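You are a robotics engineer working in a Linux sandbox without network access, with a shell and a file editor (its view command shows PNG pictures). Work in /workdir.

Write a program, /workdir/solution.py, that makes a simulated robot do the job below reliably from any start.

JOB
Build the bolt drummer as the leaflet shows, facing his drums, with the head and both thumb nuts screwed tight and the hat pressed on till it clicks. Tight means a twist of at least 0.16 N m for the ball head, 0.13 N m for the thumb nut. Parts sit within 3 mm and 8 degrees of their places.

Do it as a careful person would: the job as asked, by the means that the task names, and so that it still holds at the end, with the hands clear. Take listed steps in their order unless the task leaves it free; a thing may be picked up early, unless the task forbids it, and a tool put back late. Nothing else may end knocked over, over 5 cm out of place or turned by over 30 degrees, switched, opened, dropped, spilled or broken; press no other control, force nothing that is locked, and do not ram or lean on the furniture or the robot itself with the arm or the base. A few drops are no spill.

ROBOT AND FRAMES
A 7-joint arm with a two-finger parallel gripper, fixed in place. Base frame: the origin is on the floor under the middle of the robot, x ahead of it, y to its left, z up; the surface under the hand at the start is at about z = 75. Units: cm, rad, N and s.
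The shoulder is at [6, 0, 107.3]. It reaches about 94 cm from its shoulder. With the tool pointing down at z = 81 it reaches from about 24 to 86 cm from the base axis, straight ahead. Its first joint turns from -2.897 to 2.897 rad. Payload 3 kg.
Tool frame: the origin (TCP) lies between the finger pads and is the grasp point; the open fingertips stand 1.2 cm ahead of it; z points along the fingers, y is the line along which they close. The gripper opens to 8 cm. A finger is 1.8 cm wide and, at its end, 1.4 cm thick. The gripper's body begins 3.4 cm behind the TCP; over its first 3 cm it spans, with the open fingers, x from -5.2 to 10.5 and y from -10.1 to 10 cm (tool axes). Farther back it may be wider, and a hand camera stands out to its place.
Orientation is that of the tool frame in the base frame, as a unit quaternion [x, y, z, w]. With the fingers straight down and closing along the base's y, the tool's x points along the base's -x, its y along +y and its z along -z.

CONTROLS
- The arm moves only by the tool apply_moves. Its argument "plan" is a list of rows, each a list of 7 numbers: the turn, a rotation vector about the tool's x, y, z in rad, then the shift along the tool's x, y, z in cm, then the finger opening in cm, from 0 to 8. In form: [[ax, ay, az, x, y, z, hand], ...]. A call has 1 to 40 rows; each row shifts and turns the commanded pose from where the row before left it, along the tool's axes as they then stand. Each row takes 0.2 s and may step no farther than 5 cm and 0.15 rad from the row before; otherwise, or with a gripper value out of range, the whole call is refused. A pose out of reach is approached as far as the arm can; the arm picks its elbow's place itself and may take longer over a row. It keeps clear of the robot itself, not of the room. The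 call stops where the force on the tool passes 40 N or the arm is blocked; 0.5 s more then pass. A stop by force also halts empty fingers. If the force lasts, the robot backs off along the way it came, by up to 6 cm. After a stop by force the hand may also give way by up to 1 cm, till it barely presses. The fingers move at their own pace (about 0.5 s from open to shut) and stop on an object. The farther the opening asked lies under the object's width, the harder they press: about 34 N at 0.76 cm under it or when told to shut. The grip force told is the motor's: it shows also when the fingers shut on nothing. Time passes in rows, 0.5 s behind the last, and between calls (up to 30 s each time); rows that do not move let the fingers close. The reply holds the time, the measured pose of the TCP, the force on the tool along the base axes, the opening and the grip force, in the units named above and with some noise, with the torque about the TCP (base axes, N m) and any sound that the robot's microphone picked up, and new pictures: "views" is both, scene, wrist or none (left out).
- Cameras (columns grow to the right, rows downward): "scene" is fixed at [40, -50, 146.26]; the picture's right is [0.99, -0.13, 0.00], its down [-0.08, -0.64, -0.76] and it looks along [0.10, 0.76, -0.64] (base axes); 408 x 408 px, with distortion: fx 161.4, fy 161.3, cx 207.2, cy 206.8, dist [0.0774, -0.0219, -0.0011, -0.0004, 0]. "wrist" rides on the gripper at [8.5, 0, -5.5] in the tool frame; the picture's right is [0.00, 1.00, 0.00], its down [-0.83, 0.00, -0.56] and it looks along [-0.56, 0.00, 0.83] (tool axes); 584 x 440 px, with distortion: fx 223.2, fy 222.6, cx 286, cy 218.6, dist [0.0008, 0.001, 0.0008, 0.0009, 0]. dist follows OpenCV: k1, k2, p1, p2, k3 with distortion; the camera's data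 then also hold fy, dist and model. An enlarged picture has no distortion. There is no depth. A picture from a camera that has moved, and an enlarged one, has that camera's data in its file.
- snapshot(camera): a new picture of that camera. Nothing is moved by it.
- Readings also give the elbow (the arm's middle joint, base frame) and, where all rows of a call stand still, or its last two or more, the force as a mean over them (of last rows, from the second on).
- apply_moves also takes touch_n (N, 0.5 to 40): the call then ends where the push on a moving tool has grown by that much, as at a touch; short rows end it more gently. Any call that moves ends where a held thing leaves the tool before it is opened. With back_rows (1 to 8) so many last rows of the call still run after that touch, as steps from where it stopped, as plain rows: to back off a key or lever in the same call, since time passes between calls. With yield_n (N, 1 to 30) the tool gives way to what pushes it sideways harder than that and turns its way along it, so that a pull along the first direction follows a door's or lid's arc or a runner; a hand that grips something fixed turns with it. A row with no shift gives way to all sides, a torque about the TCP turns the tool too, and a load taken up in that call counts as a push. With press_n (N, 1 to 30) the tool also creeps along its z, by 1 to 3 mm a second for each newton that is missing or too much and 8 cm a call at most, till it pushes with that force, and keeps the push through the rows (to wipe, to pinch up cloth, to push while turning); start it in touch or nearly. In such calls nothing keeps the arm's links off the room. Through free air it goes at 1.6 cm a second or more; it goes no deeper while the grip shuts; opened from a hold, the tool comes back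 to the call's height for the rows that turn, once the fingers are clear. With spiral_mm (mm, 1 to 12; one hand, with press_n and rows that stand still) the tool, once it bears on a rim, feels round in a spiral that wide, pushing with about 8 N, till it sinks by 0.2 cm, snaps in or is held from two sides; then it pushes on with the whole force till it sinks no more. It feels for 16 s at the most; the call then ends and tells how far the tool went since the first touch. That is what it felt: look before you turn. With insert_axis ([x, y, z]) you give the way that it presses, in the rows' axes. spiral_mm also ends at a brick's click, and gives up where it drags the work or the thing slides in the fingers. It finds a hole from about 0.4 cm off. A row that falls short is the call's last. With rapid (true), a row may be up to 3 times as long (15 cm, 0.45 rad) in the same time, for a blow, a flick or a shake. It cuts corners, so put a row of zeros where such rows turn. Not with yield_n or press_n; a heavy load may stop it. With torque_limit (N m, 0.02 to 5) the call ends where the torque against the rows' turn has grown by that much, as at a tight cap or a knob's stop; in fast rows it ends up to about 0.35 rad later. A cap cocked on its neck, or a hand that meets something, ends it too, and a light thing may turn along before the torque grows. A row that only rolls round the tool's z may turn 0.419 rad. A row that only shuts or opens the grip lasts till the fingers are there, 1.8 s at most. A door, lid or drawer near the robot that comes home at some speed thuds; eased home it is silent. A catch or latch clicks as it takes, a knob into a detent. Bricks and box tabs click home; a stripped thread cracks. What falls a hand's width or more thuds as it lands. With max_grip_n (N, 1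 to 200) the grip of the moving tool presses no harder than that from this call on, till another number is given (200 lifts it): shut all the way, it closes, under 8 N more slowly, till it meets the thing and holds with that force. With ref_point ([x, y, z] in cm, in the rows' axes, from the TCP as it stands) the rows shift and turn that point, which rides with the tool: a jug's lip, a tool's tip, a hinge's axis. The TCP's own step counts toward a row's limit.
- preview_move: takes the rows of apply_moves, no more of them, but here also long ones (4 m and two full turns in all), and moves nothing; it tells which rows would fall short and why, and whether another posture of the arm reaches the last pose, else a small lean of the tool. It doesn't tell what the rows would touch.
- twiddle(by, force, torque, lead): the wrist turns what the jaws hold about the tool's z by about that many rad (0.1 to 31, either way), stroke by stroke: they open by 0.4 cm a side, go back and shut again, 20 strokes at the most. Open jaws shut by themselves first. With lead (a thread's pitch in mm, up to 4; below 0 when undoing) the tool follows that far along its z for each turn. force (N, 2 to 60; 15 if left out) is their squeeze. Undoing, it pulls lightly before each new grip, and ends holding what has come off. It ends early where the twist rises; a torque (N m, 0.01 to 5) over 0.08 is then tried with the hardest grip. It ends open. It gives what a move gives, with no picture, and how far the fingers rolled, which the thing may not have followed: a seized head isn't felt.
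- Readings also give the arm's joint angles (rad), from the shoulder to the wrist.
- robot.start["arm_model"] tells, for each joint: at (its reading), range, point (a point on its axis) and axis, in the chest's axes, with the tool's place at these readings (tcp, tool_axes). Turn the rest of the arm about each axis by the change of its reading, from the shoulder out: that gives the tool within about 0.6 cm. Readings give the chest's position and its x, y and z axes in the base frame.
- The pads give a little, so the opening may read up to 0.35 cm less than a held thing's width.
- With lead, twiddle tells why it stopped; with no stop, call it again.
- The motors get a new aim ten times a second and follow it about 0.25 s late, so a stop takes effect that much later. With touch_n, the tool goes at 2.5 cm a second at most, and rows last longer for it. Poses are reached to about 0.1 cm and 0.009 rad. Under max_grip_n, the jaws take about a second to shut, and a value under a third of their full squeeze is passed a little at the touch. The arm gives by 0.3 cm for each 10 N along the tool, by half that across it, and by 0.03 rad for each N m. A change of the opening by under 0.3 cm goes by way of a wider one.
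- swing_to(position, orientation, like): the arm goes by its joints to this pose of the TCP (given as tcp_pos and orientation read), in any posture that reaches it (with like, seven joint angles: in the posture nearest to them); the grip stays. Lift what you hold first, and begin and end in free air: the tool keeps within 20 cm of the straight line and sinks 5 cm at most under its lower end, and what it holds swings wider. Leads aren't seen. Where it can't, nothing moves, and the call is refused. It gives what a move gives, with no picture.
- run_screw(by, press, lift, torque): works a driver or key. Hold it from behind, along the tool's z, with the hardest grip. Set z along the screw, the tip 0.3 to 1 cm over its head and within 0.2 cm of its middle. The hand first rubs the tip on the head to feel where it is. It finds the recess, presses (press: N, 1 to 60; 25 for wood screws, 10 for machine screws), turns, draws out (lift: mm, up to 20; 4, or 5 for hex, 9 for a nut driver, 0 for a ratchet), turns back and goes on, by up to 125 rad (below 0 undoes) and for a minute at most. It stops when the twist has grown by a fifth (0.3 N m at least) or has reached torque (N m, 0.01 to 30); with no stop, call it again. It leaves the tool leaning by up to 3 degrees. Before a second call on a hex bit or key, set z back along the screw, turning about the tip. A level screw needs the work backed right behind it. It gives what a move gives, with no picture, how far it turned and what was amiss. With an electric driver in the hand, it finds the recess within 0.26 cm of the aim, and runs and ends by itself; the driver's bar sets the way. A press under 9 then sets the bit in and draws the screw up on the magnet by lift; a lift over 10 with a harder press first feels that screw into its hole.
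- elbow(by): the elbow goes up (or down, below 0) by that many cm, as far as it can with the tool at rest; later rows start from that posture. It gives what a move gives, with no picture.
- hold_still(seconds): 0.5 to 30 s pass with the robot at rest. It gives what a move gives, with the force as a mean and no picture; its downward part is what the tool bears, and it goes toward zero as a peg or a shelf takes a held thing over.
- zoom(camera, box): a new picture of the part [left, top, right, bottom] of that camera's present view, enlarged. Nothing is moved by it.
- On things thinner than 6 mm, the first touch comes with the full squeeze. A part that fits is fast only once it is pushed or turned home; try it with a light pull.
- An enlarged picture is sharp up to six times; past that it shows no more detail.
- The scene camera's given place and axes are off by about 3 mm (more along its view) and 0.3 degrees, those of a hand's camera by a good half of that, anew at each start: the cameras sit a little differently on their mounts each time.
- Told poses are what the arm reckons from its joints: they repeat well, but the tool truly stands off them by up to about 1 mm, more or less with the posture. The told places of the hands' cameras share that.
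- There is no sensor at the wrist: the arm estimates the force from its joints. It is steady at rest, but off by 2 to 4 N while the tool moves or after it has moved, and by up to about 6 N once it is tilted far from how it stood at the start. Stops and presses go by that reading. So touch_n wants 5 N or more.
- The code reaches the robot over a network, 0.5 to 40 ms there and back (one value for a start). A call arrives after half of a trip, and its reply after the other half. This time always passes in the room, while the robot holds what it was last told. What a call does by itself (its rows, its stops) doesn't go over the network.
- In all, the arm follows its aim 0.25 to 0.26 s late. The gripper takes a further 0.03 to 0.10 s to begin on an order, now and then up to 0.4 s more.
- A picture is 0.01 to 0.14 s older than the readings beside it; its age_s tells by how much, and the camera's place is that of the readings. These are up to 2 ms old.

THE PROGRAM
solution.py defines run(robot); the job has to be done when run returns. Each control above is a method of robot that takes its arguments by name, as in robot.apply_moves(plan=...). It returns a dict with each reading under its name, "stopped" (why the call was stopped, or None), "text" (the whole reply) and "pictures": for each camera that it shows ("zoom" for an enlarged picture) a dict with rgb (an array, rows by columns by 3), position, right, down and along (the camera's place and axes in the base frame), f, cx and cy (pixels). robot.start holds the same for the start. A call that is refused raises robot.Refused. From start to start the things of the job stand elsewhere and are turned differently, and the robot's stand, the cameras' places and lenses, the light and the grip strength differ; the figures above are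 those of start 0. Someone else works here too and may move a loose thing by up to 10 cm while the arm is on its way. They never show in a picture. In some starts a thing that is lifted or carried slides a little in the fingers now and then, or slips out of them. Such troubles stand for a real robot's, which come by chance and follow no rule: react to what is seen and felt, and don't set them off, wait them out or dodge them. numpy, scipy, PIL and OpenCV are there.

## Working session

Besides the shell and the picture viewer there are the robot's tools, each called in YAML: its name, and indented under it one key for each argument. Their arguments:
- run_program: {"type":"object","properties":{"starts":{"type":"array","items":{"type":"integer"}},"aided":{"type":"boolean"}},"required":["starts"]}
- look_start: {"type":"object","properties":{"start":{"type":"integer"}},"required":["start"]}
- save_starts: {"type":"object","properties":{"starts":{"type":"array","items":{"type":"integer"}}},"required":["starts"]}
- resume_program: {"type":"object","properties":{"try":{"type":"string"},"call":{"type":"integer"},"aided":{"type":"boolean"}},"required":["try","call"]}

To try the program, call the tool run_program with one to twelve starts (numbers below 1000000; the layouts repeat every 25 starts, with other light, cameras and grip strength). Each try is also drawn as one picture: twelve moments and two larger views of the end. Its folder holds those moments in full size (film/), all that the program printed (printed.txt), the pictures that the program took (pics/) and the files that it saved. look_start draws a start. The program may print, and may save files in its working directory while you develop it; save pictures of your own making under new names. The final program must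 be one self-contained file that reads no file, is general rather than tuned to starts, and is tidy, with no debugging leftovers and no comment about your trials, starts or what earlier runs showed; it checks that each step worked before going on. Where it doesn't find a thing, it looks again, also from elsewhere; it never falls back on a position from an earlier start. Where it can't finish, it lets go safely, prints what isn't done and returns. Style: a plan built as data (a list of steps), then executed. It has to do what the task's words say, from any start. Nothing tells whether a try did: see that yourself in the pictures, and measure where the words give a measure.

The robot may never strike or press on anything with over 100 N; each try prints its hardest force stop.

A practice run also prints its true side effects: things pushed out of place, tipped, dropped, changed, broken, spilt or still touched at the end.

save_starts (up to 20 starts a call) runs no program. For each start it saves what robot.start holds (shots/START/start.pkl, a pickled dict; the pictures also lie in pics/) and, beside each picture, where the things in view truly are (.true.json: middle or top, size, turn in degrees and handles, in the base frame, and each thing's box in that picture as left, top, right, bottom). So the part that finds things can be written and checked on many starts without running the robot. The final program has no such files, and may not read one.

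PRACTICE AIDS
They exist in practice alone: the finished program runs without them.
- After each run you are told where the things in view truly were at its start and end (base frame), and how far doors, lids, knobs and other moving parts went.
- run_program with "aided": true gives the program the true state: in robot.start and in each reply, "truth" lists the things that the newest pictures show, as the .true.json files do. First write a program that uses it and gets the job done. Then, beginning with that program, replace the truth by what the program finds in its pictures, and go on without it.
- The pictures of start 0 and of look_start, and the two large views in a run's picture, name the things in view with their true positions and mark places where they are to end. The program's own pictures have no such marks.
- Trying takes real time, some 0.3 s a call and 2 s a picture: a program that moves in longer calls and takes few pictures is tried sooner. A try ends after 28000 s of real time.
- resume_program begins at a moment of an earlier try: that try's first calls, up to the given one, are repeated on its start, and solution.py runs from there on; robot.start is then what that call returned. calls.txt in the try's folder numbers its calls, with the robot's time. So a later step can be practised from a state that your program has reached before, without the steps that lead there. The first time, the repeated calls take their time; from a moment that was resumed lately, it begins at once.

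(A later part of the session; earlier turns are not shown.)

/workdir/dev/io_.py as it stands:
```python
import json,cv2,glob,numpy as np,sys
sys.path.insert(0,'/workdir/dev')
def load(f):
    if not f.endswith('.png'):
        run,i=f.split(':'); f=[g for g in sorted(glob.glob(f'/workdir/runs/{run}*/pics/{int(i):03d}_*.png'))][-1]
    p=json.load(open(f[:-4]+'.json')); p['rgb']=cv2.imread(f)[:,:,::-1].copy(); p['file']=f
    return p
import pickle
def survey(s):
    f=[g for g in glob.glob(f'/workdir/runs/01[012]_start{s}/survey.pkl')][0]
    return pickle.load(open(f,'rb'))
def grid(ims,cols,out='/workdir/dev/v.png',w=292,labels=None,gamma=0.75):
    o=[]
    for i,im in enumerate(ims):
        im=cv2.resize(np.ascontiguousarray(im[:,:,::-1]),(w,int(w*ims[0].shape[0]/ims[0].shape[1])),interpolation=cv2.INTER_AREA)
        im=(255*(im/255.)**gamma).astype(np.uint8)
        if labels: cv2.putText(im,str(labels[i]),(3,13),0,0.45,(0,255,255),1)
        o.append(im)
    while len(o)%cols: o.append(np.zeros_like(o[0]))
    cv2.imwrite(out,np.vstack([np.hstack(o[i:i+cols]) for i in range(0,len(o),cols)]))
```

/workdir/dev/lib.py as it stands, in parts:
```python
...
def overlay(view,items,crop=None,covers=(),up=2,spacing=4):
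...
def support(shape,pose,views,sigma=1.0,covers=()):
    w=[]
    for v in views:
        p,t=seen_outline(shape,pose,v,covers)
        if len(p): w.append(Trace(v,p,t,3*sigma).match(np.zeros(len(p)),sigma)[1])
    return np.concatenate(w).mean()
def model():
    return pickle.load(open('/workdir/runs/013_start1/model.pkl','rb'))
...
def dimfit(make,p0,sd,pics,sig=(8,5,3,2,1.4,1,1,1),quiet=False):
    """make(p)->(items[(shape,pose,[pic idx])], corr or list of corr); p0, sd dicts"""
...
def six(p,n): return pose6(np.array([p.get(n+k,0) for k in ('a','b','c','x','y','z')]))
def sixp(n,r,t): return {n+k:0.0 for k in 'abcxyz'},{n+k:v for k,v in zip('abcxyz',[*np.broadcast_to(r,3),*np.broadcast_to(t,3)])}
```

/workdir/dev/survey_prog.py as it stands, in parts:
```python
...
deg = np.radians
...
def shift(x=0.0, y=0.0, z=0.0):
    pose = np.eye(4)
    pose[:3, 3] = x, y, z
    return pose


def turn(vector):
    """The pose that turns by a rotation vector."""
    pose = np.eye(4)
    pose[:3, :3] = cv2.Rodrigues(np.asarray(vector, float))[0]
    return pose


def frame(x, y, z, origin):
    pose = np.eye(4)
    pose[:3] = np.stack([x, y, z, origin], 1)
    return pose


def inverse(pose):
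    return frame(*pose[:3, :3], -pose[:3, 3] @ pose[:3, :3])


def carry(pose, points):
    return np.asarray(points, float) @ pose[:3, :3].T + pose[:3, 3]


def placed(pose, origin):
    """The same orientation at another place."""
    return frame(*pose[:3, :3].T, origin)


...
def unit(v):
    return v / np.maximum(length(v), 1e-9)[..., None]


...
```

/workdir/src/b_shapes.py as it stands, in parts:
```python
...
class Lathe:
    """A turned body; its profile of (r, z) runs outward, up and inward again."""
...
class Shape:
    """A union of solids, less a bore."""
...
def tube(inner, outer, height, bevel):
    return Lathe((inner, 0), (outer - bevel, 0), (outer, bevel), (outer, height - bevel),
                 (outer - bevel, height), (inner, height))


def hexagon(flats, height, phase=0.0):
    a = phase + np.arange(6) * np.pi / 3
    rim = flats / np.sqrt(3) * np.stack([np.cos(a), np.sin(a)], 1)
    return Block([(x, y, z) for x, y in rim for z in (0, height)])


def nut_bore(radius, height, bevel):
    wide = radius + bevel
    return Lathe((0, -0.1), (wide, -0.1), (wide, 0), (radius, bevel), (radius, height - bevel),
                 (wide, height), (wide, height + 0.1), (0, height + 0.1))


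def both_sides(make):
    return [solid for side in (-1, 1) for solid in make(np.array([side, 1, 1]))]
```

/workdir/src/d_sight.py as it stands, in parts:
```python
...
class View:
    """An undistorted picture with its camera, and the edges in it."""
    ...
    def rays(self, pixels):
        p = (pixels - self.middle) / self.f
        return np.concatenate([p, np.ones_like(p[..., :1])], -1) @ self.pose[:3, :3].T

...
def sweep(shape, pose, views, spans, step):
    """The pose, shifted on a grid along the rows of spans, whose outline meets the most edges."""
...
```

View /workdir/dev/v.png

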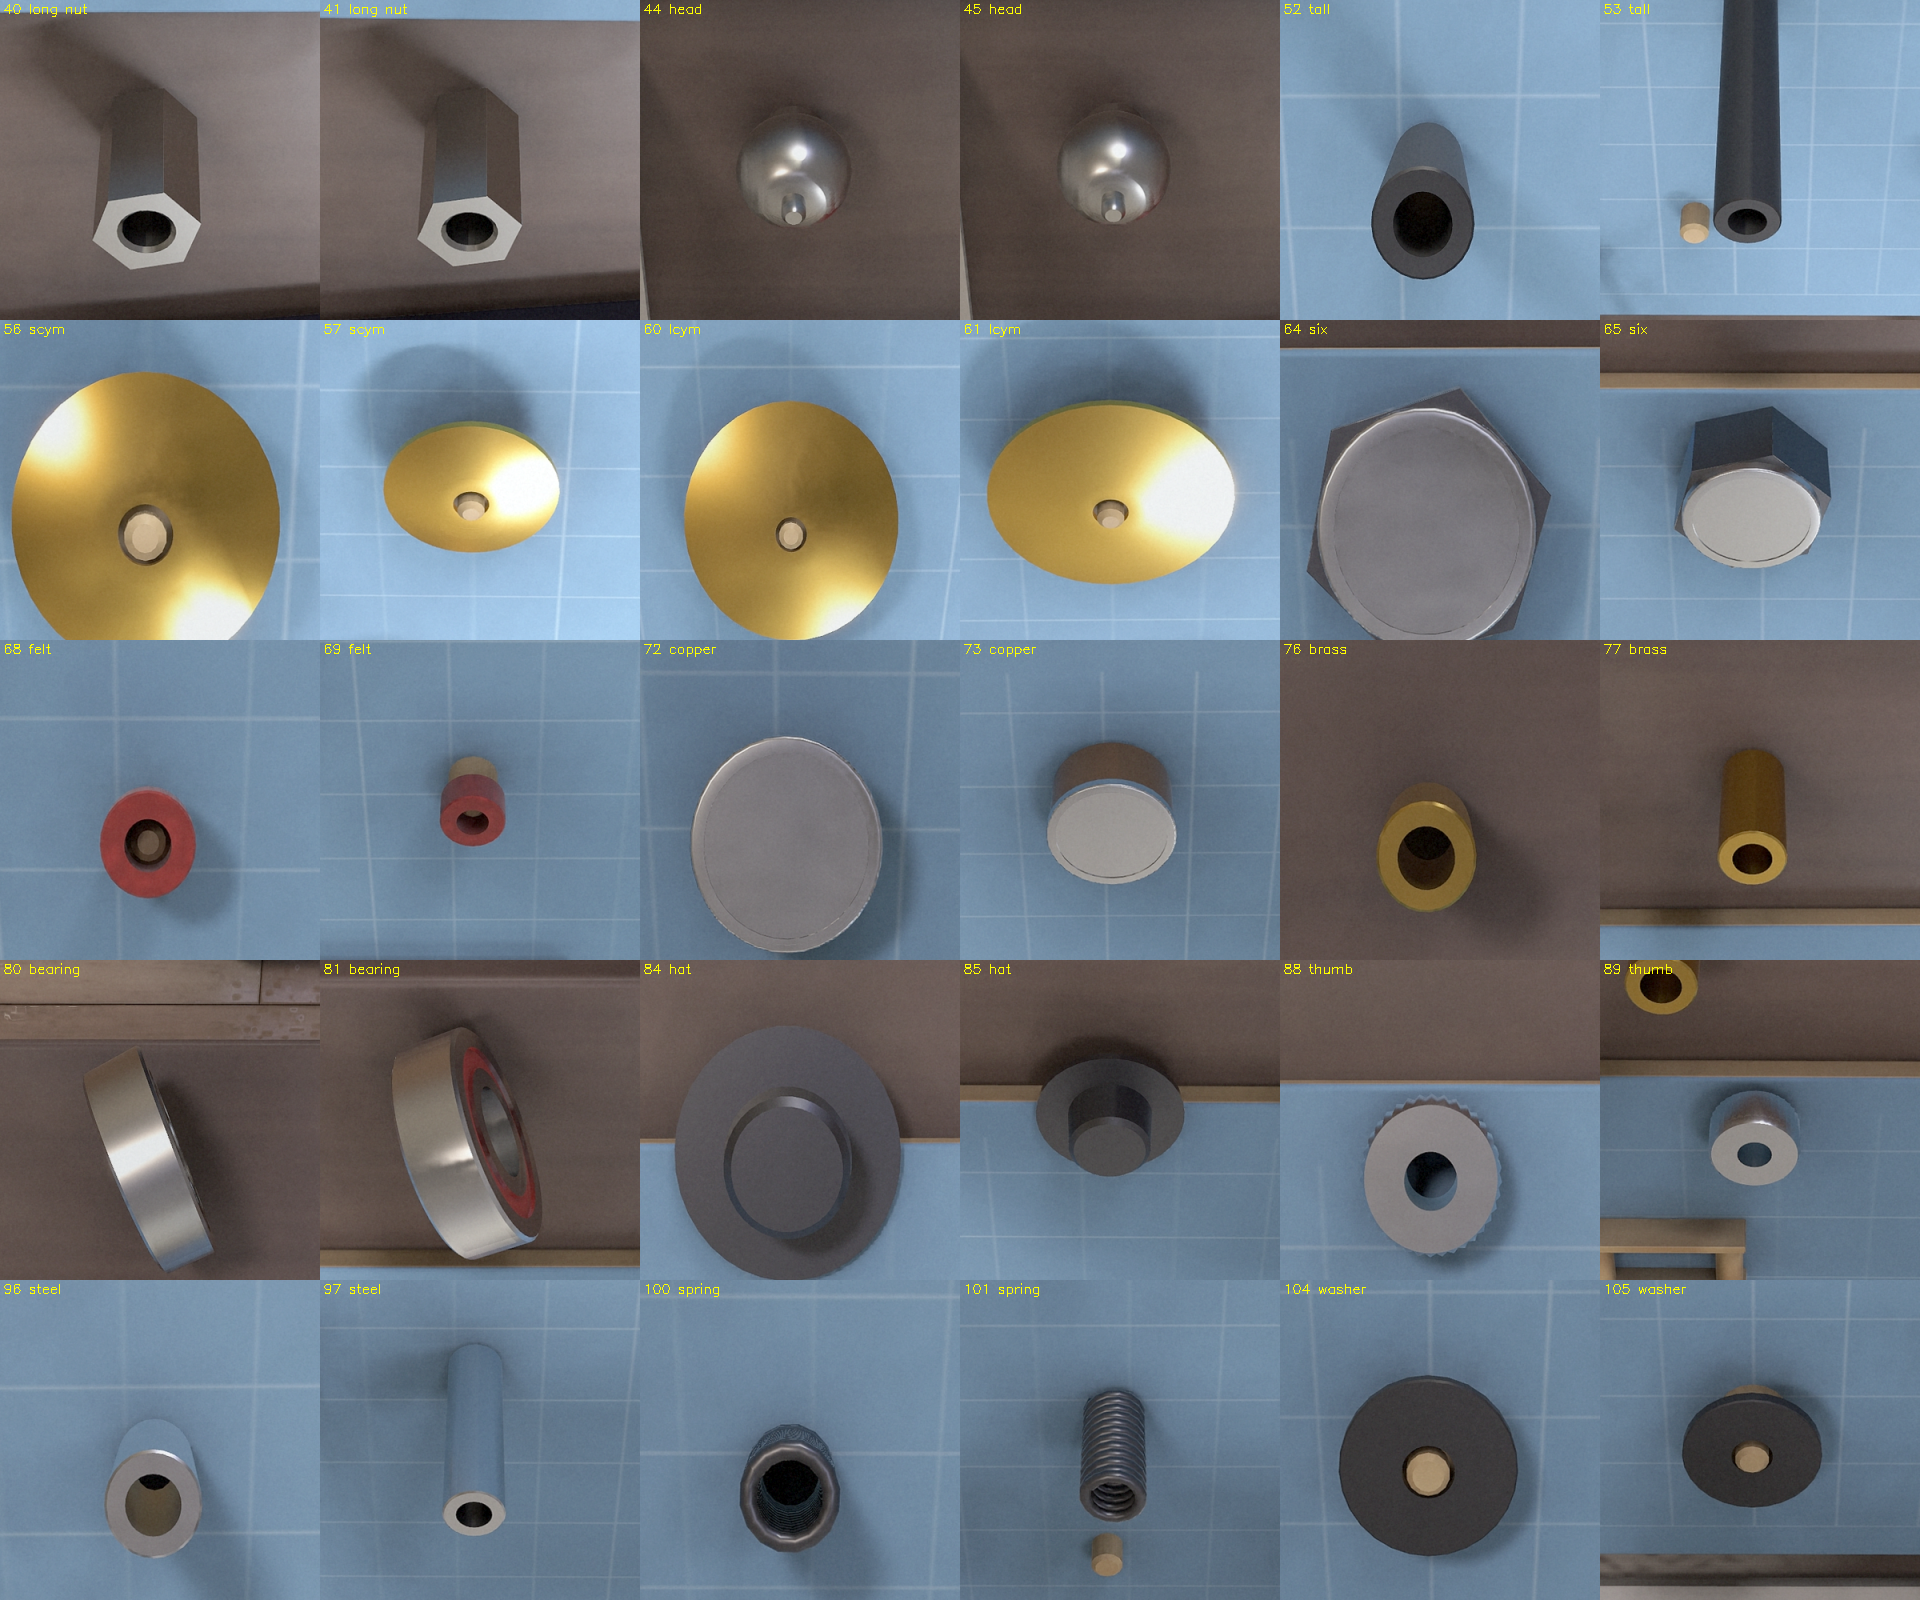

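```bash
cd /workdir && cat > /tmp/a.py <<'E'
exec(open('/workdir/dev/lib.py').read())
m=model(); P=m['pics']
q=pickle.load(open('/tmp/pl2.pkl','rb')); C=six(q,'C')
T=lambda g: Shape(tube(g('ri'),g('ro'),g('h'),g('b')))
def arc(r,z,a0,a1,n): return [(r*np.cos(a),z+r*np.sin(a)) for a in np.linspace(a0,a1,n)]
defs={
'long nut':(lambda g:Shape(hexagon(g('af'),g('h')),bore=nut_bore(g('ri'),g('h'),g('b'))),dict(af=1.7,h=3,ri=.44,b=.07),(41.9,57.1,75)),
'head':(lambda g:Shape(Rod((0,0,g('bz')),(0,0,g('bz')),g('r')),Lathe((0,0),(g('nr'),0),(g('nr'),1),(0,1)),Lathe((0,2),(g('sr'),2),(g('sr'),g('h')-.06),(g('sr')-.06,g('h')),(0,g('h')))),dict(bz=1.45,r=1.25,nr=.7,sr=.24,h=3.2),(55.8,44.3,75)),
'tall':(T,dict(ri=.35,ro=.6,h=6.6,b=.03),(35.7,42.1,75.6)),
'scym':(lambda g:Shape(Lathe((g('ri'),0),(g('ro'),0),(g('ro'),g('t')),(g('ri'),g('h')))),dict(ri=.35,ro=1.7,t=.2,h=.45),(29.3,46.3,76.6)),
'lcym':(lambda g:Shape(Lathe((g('ri'),0),(g('ro'),0),(g('ro'),g('t')),(g('ri'),g('h')))),dict(ri=.35,ro=2.4,t=.2,h=.45),(24.7,38.9,76.6)),
'six':(lambda g:Shape(hexagon(g('af'),g('h1')),Lathe((0,1),(g('ro'),1),(g('ro'),g('h')-g('b')),(g('ro')-g('b'),g('h')),(0,g('h')))),dict(af=2.7,h1=1.4,ro=1.33,h=1.6,b=.05),(28.4,28.1,75.6)),
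'felt':(T,dict(ri=.35,ro=.7,h=.8,b=.03),(38.9,25.5,76.4)),
'copper':(lambda g:Shape(Lathe((0,0),(g('r0'),0),(g('r0'),g('h1')),(g('ro'),g('h1')),(g('ro'),g('h')-g('b')),(g('ro')-g('b'),g('h')),(0,g('h')))),dict(r0=1.35,h1=1.4,ro=1.4,h=1.6,b=.04),(40.9,18.6,75.6)),
'brass':(T,dict(ri=.35,ro=.6,h=2.5,b=.04),(31.1,17.9,75)),
'hat':(lambda g:Shape(Lathe((0,0),(g('ro'),0),(g('ro'),g('t')),(g('rc'),g('t')),(g('rc'),g('h')-g('b')),(g('rc')-g('b'),g('h')),(0,g('h')))),dict(ro=1.5,t=.2,rc=.8,h=1.2,b=.08),(43.6,10.5,75.6)),
'thumb':(lambda g:Shape(Lathe((g('ri'),0),(g('ro'),0),(g('ro'),g('h')-g('hb')),(g('rt'),g('h')),(g('ri'),g('h')))),dict(ri=.33,ro=.88,rt=.84,hb=.08,h=1.1),(56.2,-1.1,75.6)),
'steel':(T,dict(ri=.35,ro=.6,h=4.6,b=.04),(61.2,8.1,75.6)),
'spring':(T,dict(ri=.46,ro=.68,h=3,b=.08),(68.3,14.1,75.6)),
'washer':(T,dict(ri=.44,ro=1.5,h=.3,b=.02),(66.8,21.6,76.8)),
'bearing':(lambda g:Shape(tube(g('ri'),g('ro'),g('h'),g('b')),Lathe((g('r1'),0),(g('r2'),0),(g('r2'),g('h')),(g('r1'),g('h')))),dict(ri=.85,ro=2,h=1.2,b=.06,r1=1.2,r2=1.65),(35.6,11.4,77)),
}
ims=[];lab=[]
for n,(f,d,at) in defs.items():
    idx=[i for i in range(108) if P[i][0]==n]; V=[View(P[i][1],C) for i in idx]
    best=None
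    for a in {'long nut':range(0,60,6),'six':range(0,60,6),'bearing':range(0,180,5)}.get(n,[0]):
        po=shift(at[0],at[1],at[2]+.06)@turn(Z*deg(a))
        if n=='bearing': po=po@turn(X*np.pi/2)@shift(0,0,-.6)
        if n=='bearing' and not (abs(support(f(d.get),po,V[:1],4))>0.2): continue
        po=sweep(f(d.get),po,V,np.array([X*.2,Y*.2]),.04); s=support(f(d.get),po,V,2)
        if best is None or s>best[0]: best=(s,po)
    po=best[1]; p0=dict(d); sd={k:(.01 if k in('b','hb') else .05) for k in d}
    if n in('scym','lcym','washer','felt','steel','tall'): sd['h']=.1
    a,b=sixp('P',(.005,.005,.05),(.1,.1,.03)); p0.update(a); sd.update(b)
    def place(p): return shift(*po[:3,3])@six(p,'P')@placed(po,np.zeros(3))
    print(n,end=': ')
    p,V=dimfit(lambda p:([(f(p.get),place(p),range(4))],C),p0,sd,[P[i][1] for i in idx],sig=(5,3,2,1.4,1,1),quiet=True)
    print({k:round(float(p[k]),3) for k in d},place(p)[:3,3]-[0,0,.06],round(support(f(p.get),place(p),V),2))
    for k in (1,2): ims.append(cv2.resize(overlay(V[k],[(f(p.get),place(p))],crop=1.15,spacing=6),(320,320),interpolation=cv2.INTER_AREA)); lab.append(n)
grid(ims,6,w=320,labels=lab)
E
time python3 /tmp/a.py
```

```text
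long nut: {'af': 1.713, 'h': 3.034, 'ri': 0.441, 'b': 0.082} [41.956 57.099 74.998] 0.56
head: {'bz': 1.509, 'r': 1.248, 'nr': 0.669, 'sr': 0.239, 'h': 3.087} [55.742 44.284 74.988] 0.31
tall: {'ri': 0.343, 'ro': 0.598, 'h': 6.636, 'b': 0.024} [35.685 42.047 75.613] 0.76
scym: {'ri': 0.345, 'ro': 1.701, 't': 0.145, 'h': 0.462} [29.266 46.315 76.758] 0.58
lcym: {'ri': 0.353, 'ro': 2.4, 't': 0.147, 'h': 0.493} [24.728 38.866 76.725] 0.65
six: {'af': 2.71, 'h1': 1.41, 'ro': 1.314, 'h': 1.605, 'b': 0.013} [28.33  28.034 75.642] 0.6
felt: {'ri': 0.342, 'ro': 0.7, 'h': 0.775, 'b': 0.011} [38.845 25.454 76.422] 0.62
copper: {'r0': 1.322, 'h1': 1.396, 'ro': 1.386, 'h': 1.628, 'b': 0.002} [40.882 18.586 75.621] 0.68
brass: {'ri': 0.346, 'ro': 0.601, 'h': 2.522, 'b': 0.03} [31.024 17.864 75.02 ] 0.53
hat: {'ro': 1.504, 't': 0.161, 'rc': 0.806, 'h': 1.159, 'b': 0.101} [43.553 10.447 75.591] 0.42
thumb: {'ri': 0.336, 'ro': 0.844, 'rt': 0.841, 'hb': 0.069, 'h': 1.161} [56.111 -1.086 75.652] 0.5
steel: {'ri': 0.343, 'ro': 0.599, 'h': 4.639, 'b': 0.031} [61.104  8.143 75.609] 0.53
spring: {'ri': 0.453, 'ro': 0.684, 'h': 2.985, 'b': 0.072} [68.242 14.131 75.581] 0.62
washer: {'ri': 0.439, 'ro': 1.5, 'h': 0.251, 'b': 0.003} [66.775 21.542 76.827] 0.62
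bearing: {'ri': 0.849, 'ro': 2.005, 'h': 1.21, 'b': 0.061, 'r1': 1.205, 'r2': 1.599} [34.937 11.594 77.021] 0.53
real	0m11.975s
user	0m11.382s
sys	0m0.239s
```

View /workdir/dev/v.png

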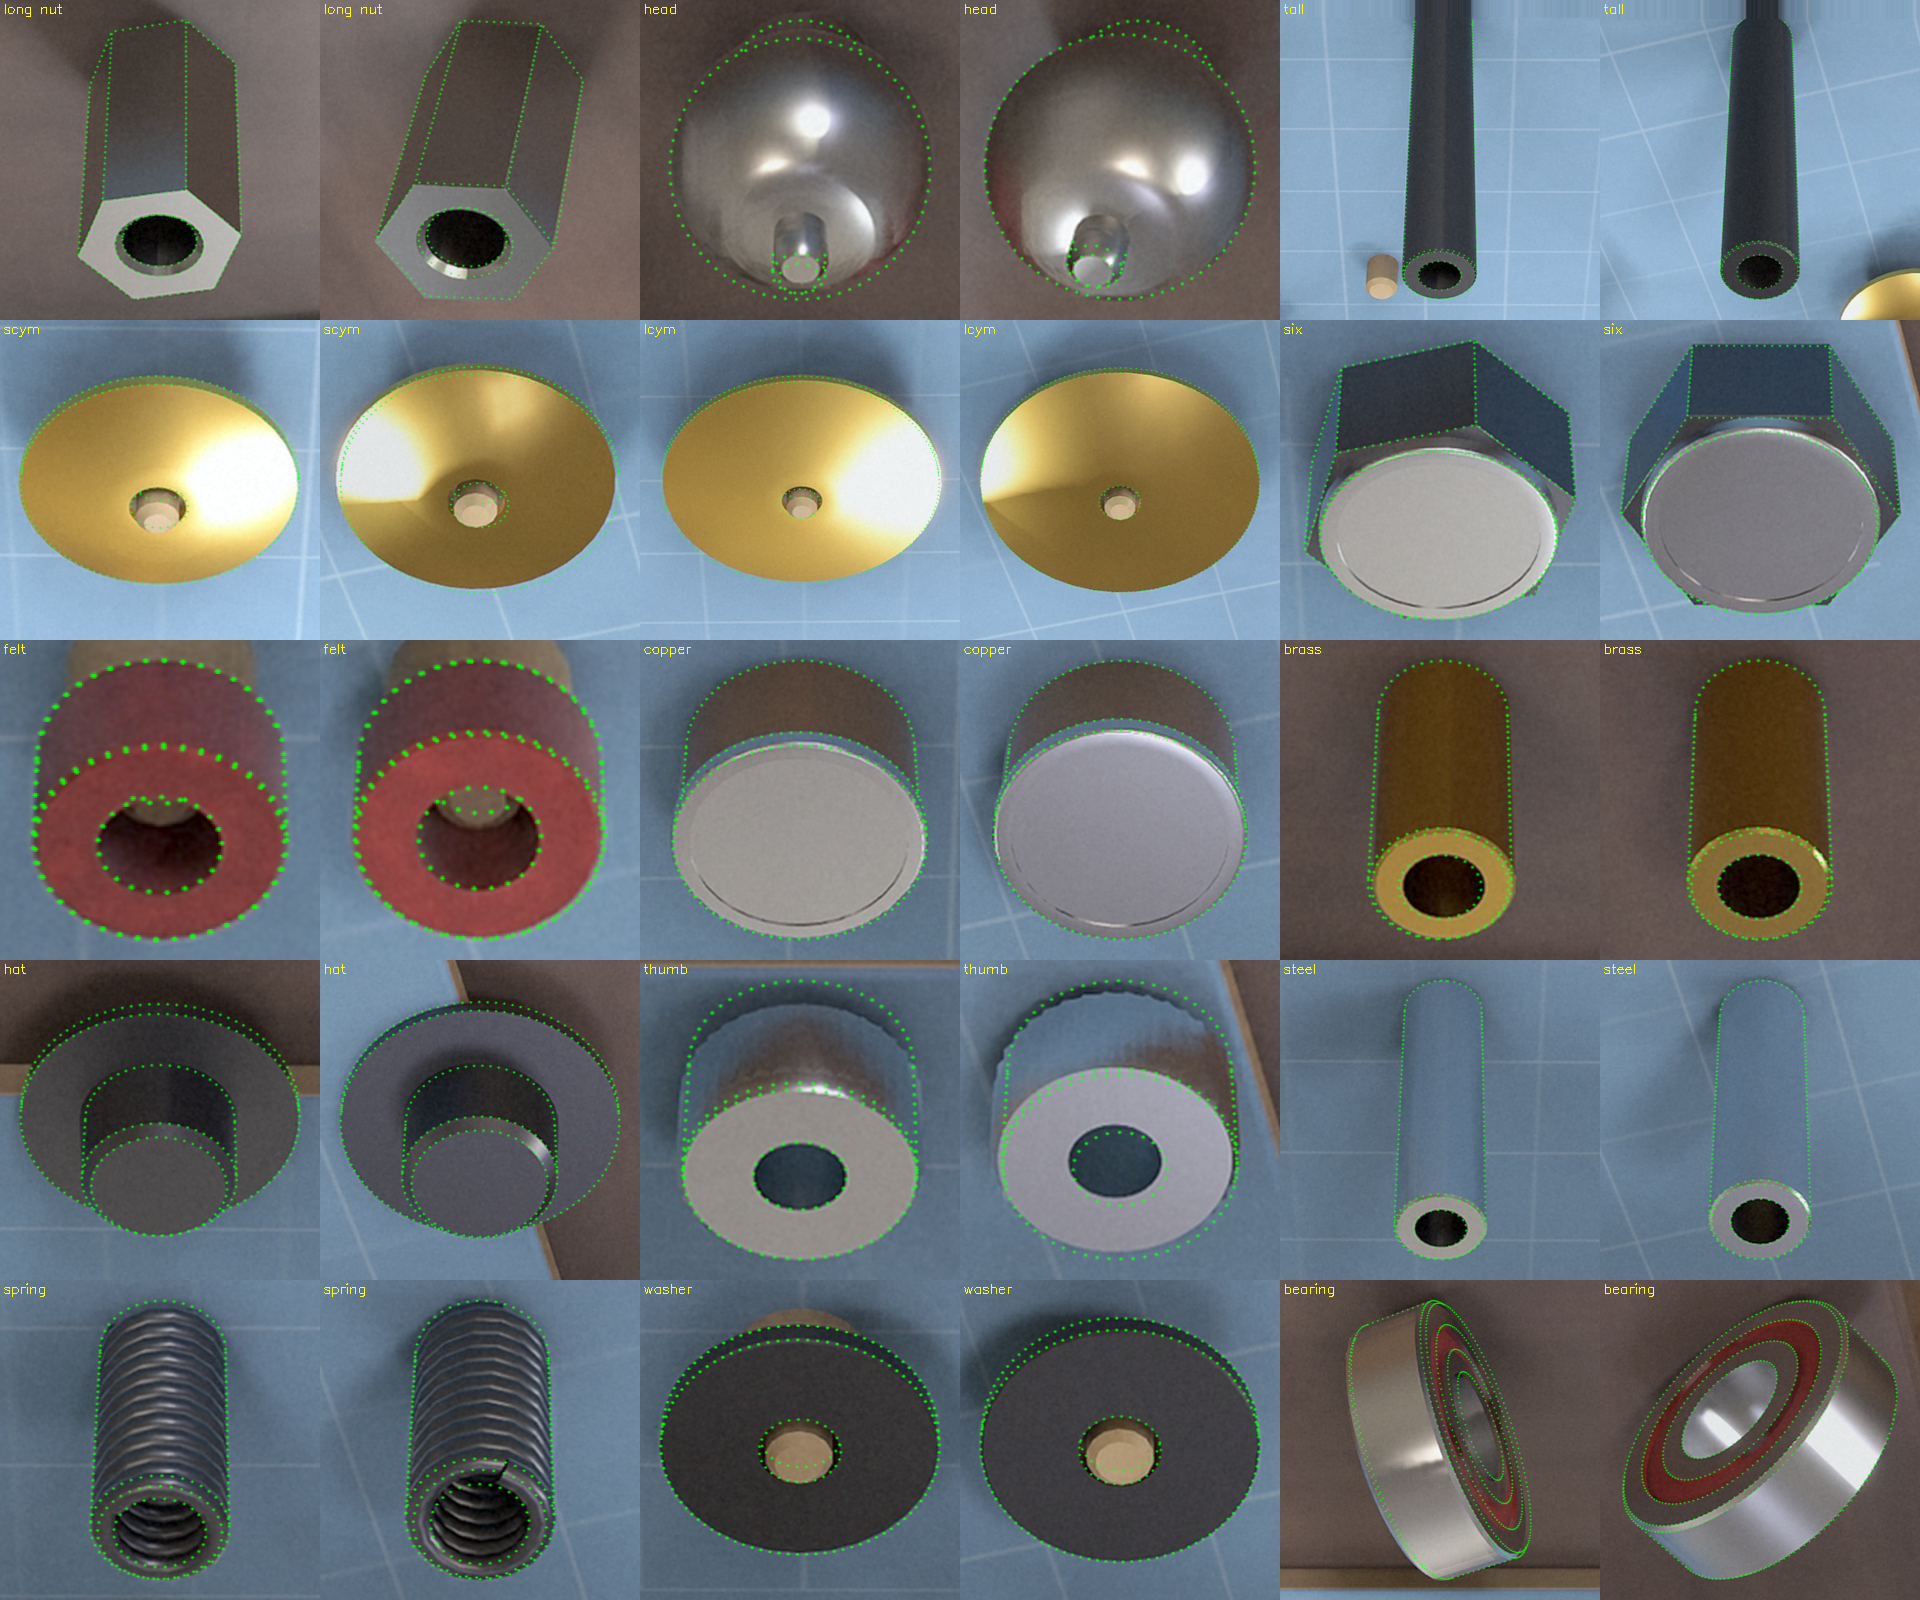

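```bash
cd /workdir && cat > /tmp/a.py <<'E'
exec(open('/workdir/dev/lib.py').read())
m=model(); P=m['pics']
ims=[P[i][1]['rgb'] for i in (48,50,51,92,93,94,95,47)]
d=survey(2); ims+=[c[1]['rgb'] for c in d['close'] if c[0]['name']=='ball head']
d=survey(7); ims+=[c[1]['rgb'] for c in d['close'] if c[0]['name']=='leg nut']
grid(ims,3,w=584)
for t in survey(1)['things']:
    if t['name'] in('leg nut','arm nut','ball head'): print(t)
E
python3 /tmp/a.py
```

```text
{'name': 'leg nut', 'centre': [48.4, 46.1, 76.2], 'size': [4.1, 5.3, 4.2], 'yaw': -41.0, 'tilt': 43, 'foot_top_z': [72.8, 79.5]}
{'name': 'arm nut', 'centre': [65.8, 3.5, 77.6], 'size': [7.6, 6.2, 2.9], 'yaw': 123.0, 'tilt': 46, 'foot_top_z': [74.4, 80.8]}
{'name': 'ball head', 'centre': [55.8, 44.3, 76.5], 'size': [2.5, 2.4, 3.0], 'yaw': 19.0, 'tilt': 0, 'foot_top_z': [75.0, 78.0]}
```

View /workdir/dev/v.png

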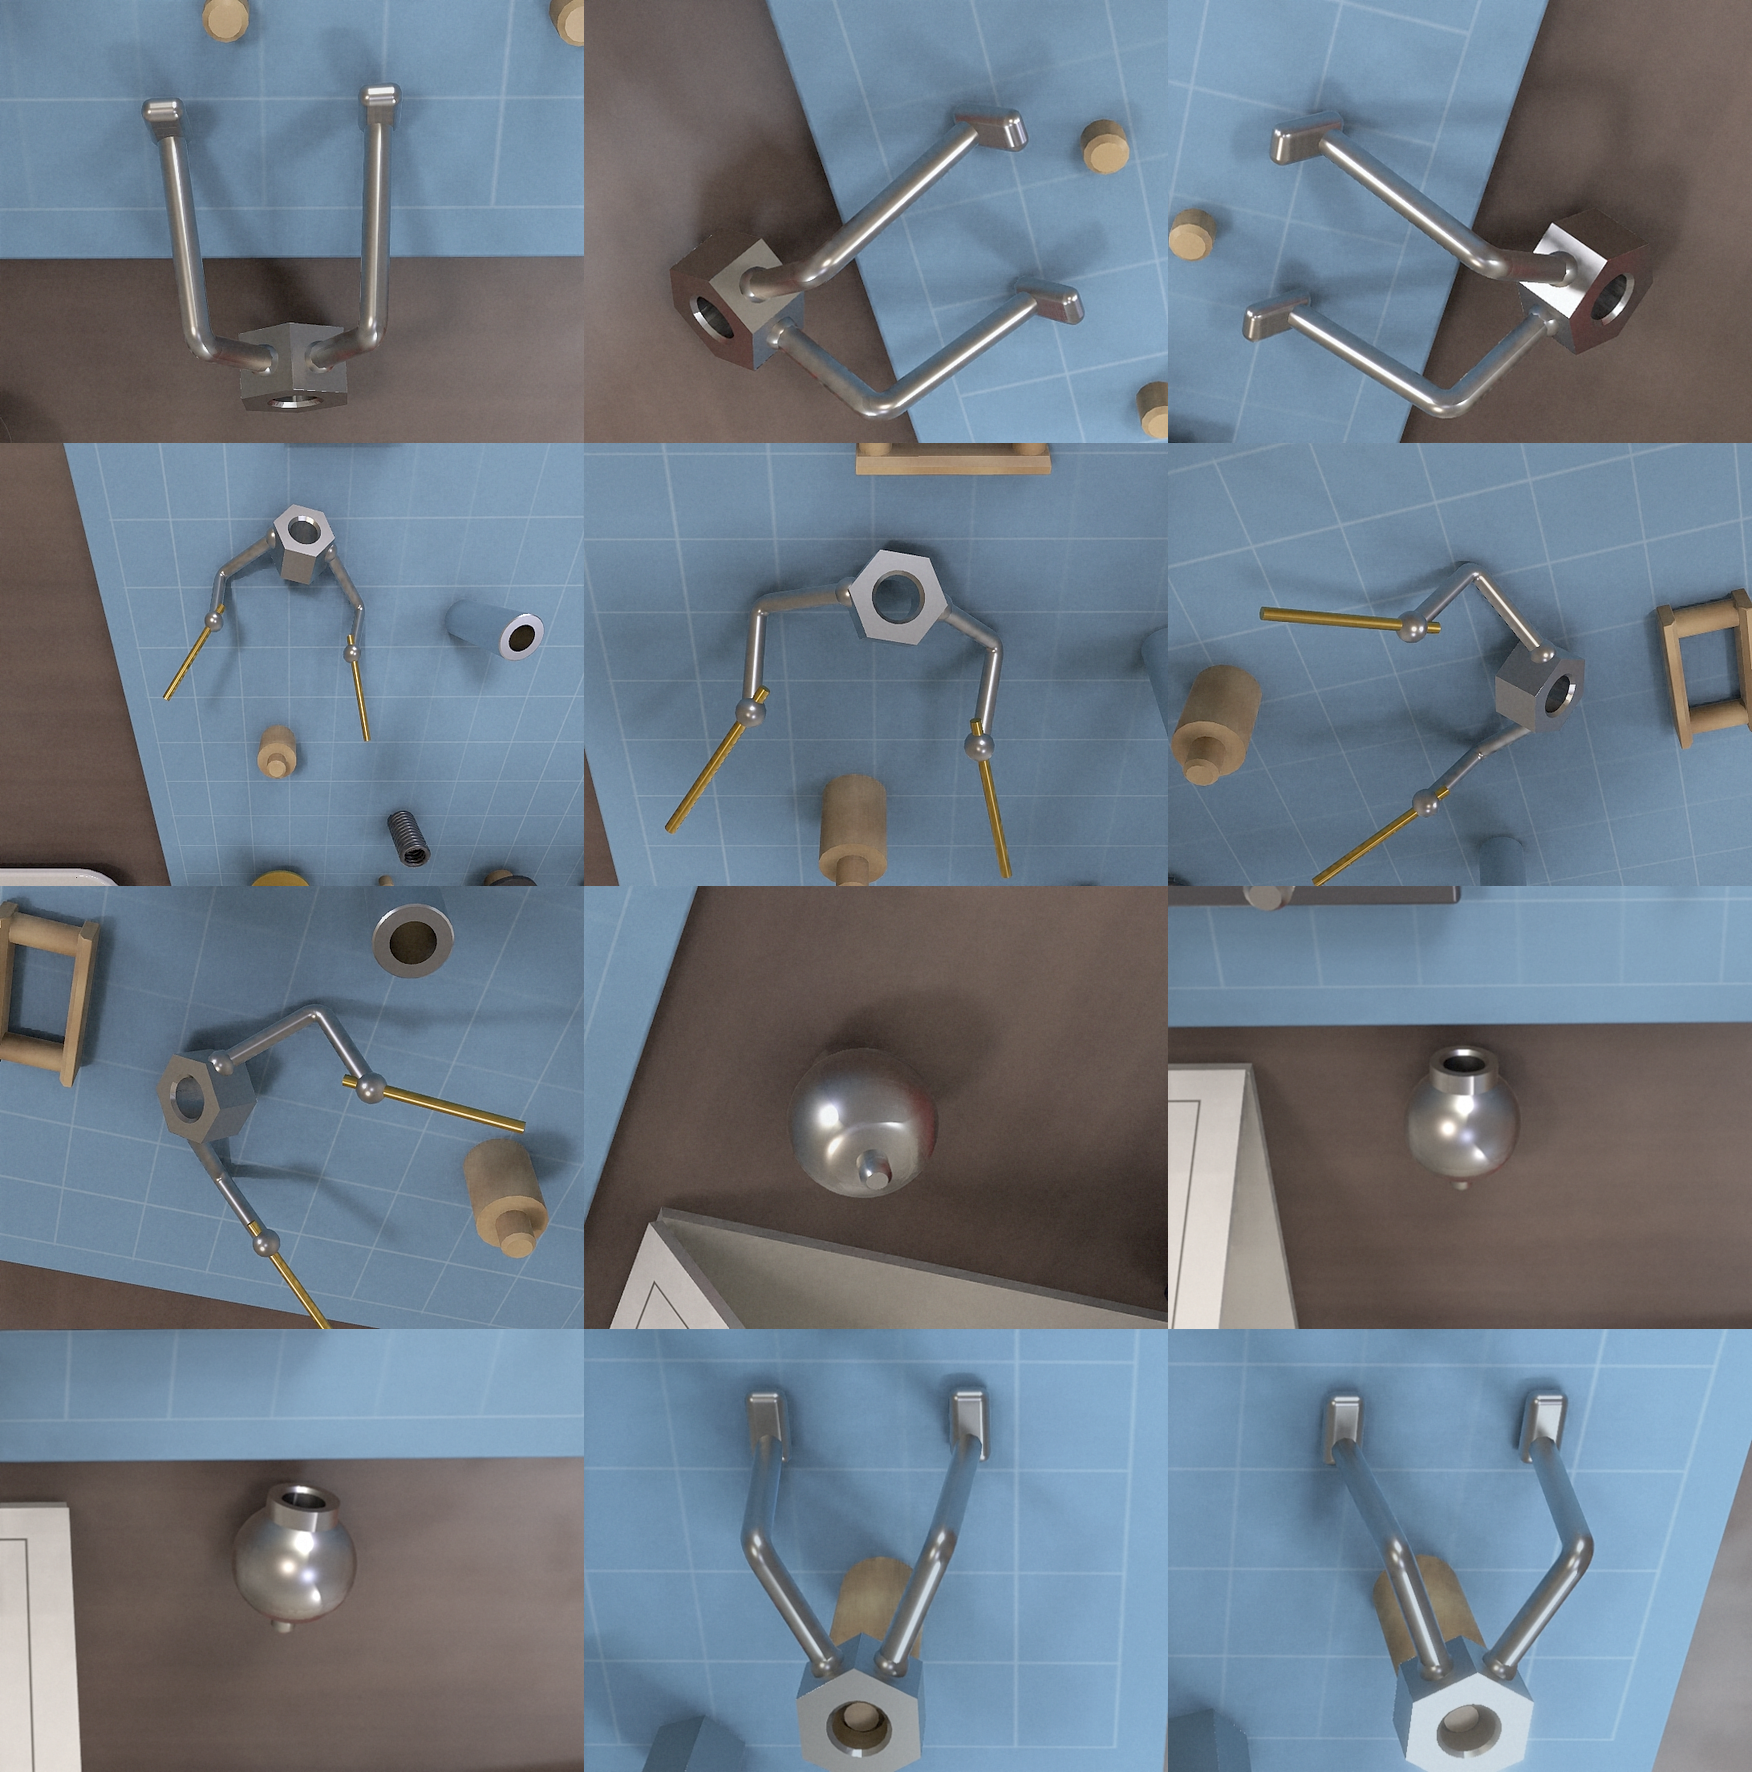

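```bash
cd /workdir && cat > /tmp/a.py <<'E'
exec(open('/workdir/dev/lib.py').read())
from scipy.optimize import least_squares
m=model(); P=m['pics']
q=pickle.load(open('/tmp/pl2.pkl','rb')); C=six(q,'C')
def tri(o):
    A=np.zeros((3,3)); b=np.zeros(3)
    for i,uv in o.items():
        v=View(P[i][1],C); d=unit(v.rays(np.array(uv,float))); M=np.eye(3)-np.outer(d,d); A+=M; b+=M@v.eye
    return np.linalg.solve(A,b)
leg=dict(hole={48:(293,402),50:(129,318),51:(444,298)},hipA={48:(268,363),50:(172,288),51:(380,322)},hipB={48:(318,359),50:(192,333),51:(400,268)},
kneeA={48:(200,350),50:(228,275),51:(280,405)},kneeB={48:(372,338),50:(293,405),51:(325,266)},ankA={48:(173,138),50:(385,132),51:(127,320)},ankB={48:(378,125),50:(447,302),51:(158,144)},toeA={48:(163,108),50:(430,131),51:(84,324)},toeB={48:(381,97),50:(488,305),51:(112,148)},
c0={48:(293,390),50:(163,326),51:(421,283)})
arm=dict(hole={92:(304,86),93:(314,153),94:(390,249),95:(186,211)},shA={92:(274,95),93:(262,151),94:(375,211)},shB={92:(332,108),95:(222,175)},elA={92:(221,131),93:(176,165),94:(307,129),95:(220,292)},elB={92:(362,163),93:(412,205),94:(311,312),95:(317,127)},
haA={92:(213,178),93:(167,269),94:(244,185),95:(266,357)},haB={92:(351,210),93:(395,304),94:(259,359),95:(371,202)},tipA={92:(166,255),93:(86,387),94:(94,171)},tipB={92:(366,297),93:(422,433),94:(147,438),95:(524,241)},buA={93:(182,247),94:(272,187)},buB={93:(392,278),95:(344,194)})
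out={}
for n,d,a,tilt in (('leg',leg,'knee',43),('arm',arm,'ha',46)):
    T={k:tri(o) for k,o in d.items()}
    x=unit(T[a+'B']-T[a+'A']); x=unit(x*[1,1,0]); f=np.cross(x,Z)
    if f@(T[a+'A']-T['hole'])<0: x=-x; f=-f
    F=frame(x,-f,Z,T['hole'])@turn(-X*deg(tilt)); out[n]=F
    for k,v in T.items(): print(n,k,carry(inverse(F),v))
pickle.dump(out,open('/tmp/la.pkl','wb'))
E
python3 /tmp/a.py
```

```text
leg hole [0. 0. 0.]
leg hipA [ 0.454 -0.899 -0.501]
leg hipB [-0.514 -0.769 -0.548]
leg kneeA [ 1.367 -3.007 -0.332]
leg kneeB [-1.346 -2.966 -0.376]
leg ankA [ 1.74  -3.413 -3.742]
leg ankB [-1.659 -3.44  -3.772]
leg toeA [ 1.747 -4.168 -3.943]
leg toeB [-1.671 -4.21  -3.922]
leg c0 [-0.172 -0.455 -0.209]
arm hole [0. 0. 0.]
arm shA [-0.911 -0.095 -0.417]
arm shB [ 1.036 -0.082 -0.366]
arm elA [-2.541 -0.52  -1.947]
arm elB [ 2.592 -0.536 -1.889]
arm haA [-2.38  -2.651 -1.637]
arm haB [ 2.404 -2.641 -1.647]
arm tipA [-3.566 -5.23  -2.66 ]
arm tipB [ 3.607 -5.231 -2.688]
arm buA [-2.16  -2.155 -1.392]
arm buB [ 2.243 -2.17  -1.411]
```

```bash
cd /workdir && cat > /tmp/a.py <<'E'
exec(open('/workdir/dev/lib.py').read())
m=model(); P=m['pics']
q=pickle.load(open('/tmp/pl2.pkl','rb')); C=six(q,'C'); F=pickle.load(open('/tmp/la.pkl','rb')); fg=pickle.load(open('/tmp/fg.pkl','rb'))
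def v3(g,n): return np.array([g(n+k) for k in 'xyz'])
def d3(**k): return {n+c:v for n,t in k.items() for c,v in zip('xyz',t)}
def leg(g):
    return Shape(hexagon(g('af'),g('h'),np.pi/6),*both_sides(lambda s:[Rod(v3(g,'i')*s,v3(g,'k')*s,g('r')),Rod(v3(g,'k')*s,v3(g,'n')*s,g('r')),Rod(v3(g,'j')*s,v3(g,'j')*s,g('rj')),
      box(s[0]*(g('nx')+np.array([-1,1])*g('fw')),(g('f0'),g('f1')),(g('f2'),g('f3')))]),bore=nut_bore(.44,g('h'),.08))
def arm(g):
    def one(s):
        a,b=v3(g,'u')*s,v3(g,'t')*s
        return [Rod(v3(g,'s')*s,v3(g,'e')*s,g('r')),Rod(v3(g,'e')*s,v3(g,'w')*s,g('r')),Rod(v3(g,'w')*s,v3(g,'w')*s,g('rw')),Rod(v3(g,'s')*s,v3(g,'s')*s,g('rs')),Rod(a,b,g('rt'))]
    return Shape(hexagon(g('af'),g('h')),*both_sides(one),bore=nut_bore(.44,g('h'),.08))
dl=dict(af=1.7,h=1.3,r=.22,rj=.27,fw=.28,f0=-4.3,f1=-3.1,f2=-2.9,f3=-2.5,**d3(i=(.42,-.7,.75),j=(.42,-.7,.75),k=(1.35,-2.98,.95),n=(1.7,-3.43,-2.5)))
da=dict(af=1.7,h=1.3,r=.17,rw=.27,rs=.27,rt=.1,**d3(s=(.9,-.05,.9),e=(2.56,-.53,-.62),w=(2.39,-2.645,-.34),u=(2.22,-2.2,-.13),t=(3.55,-5.15,-1.35)))
ims=[]
for n,f,d in (('leg',leg,dl),('arm',arm,da)):
    idx=[i for i in range(108) if P[i][0]==n]; po=F[n]@shift(0,0,-1.3)
    p0=dict(d); sd={k:.06 for k in d}; sd['h']=.1
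    a,b=sixp('P',.05,.1); p0.update(a); sd.update(b)
    p,V=dimfit(lambda p:([(f(p.get),po@six(p,'P'),range(4))],C),p0,sd,[P[i][1] for i in idx],sig=(6,4,3,2,1.4,1,1,1))
    pickle.dump((p,po@six(p,'P')),open(f'/tmp/{n}.pkl','wb')); sk=f(p.get).skin; print(sk.max(0)-sk.min(0), carry(po@six(p,'P'),sk)[:,2].min())
    for k in (1,2,3): ims.append(overlay(V[k],[(f(p.get),po@six(p,'P'))],spacing=5))
# head
def head(g):
    top=np.arcsin((g('zt')-g('bz'))/g('r'))
    return Shape(Rod((0,0,g('bz')),(0,0,g('bz')),g('r')),Lathe((g('ri'),0),(g('nr')-.05,0),(g('nr'),.05),(g('nr'),1),(g('ri'),1)),Lathe((0,2),(g('sr'),2),(g('sr'),g('h')-g('hb')),(g('st'),g('h')),(0,g('h'))))
grid(ims,3,w=640)
d=survey(2); cl=[c[1]['rgb'] for c in d['close'] if c[0]['name']=='ball head']
ims=[cl[0][130:330,190:400],cl[1][130:330,190:400],P[47][1]['rgb'][130:330,180:390],P[44][1]['rgb'][130:330,180:390]]
grid([cv2.resize(i,None,fx=2.3,fy=2.3,interpolation=cv2.INTER_CUBIC) for i in ims],4,w=483,out='dev/v2.png')
E
python3 /tmp/a.py
```

```text
support 0.45 af=1.897 h=1.232 r=0.224 rj=0.272(±0.05) fw=0.247 f0=-4.259 f1=-3.078(±0.02) f2=-2.872 f3=-2.566 ix=0.399(±0.02) iy=-0.717(±0.06) iz=0.640 jx=0.421(±0.06) jy=-0.700(±0.06) jz=0.751(±0.06) kx=1.399 ky=-3.024 kz=0.799 nx=1.712 ny=-3.354 nz=-2.571(±0.04) Pa=0.003 Pb=-0.001 Pc=0.006 Px=-0.010 Py=-0.016 Pz=0.089
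[3.917 5.354 4.105] 75.08413626327301
support 0.56 af=1.712 h=1.339(±0.02) r=0.106 rw=0.246 rs=0.263 rt=0.112 sx=0.854(±0.03) sy=-0.087 sz=0.900(±0.03) ex=2.493 ey=-0.477 ez=-0.638(±0.02) wx=2.310 wy=-2.628 wz=-0.307(±0.02) ux=2.238 uy=-2.164 uz=-0.196(±0.02) tx=3.583 ty=-5.136 tz=-1.333(±0.03) Pa=0.010 Pb=0.002 Pc=0.003 Px=0.013 Py=-0.028 Pz=0.004(±0.02)
[7.366 6.092 2.783] 75.52185411473354
```

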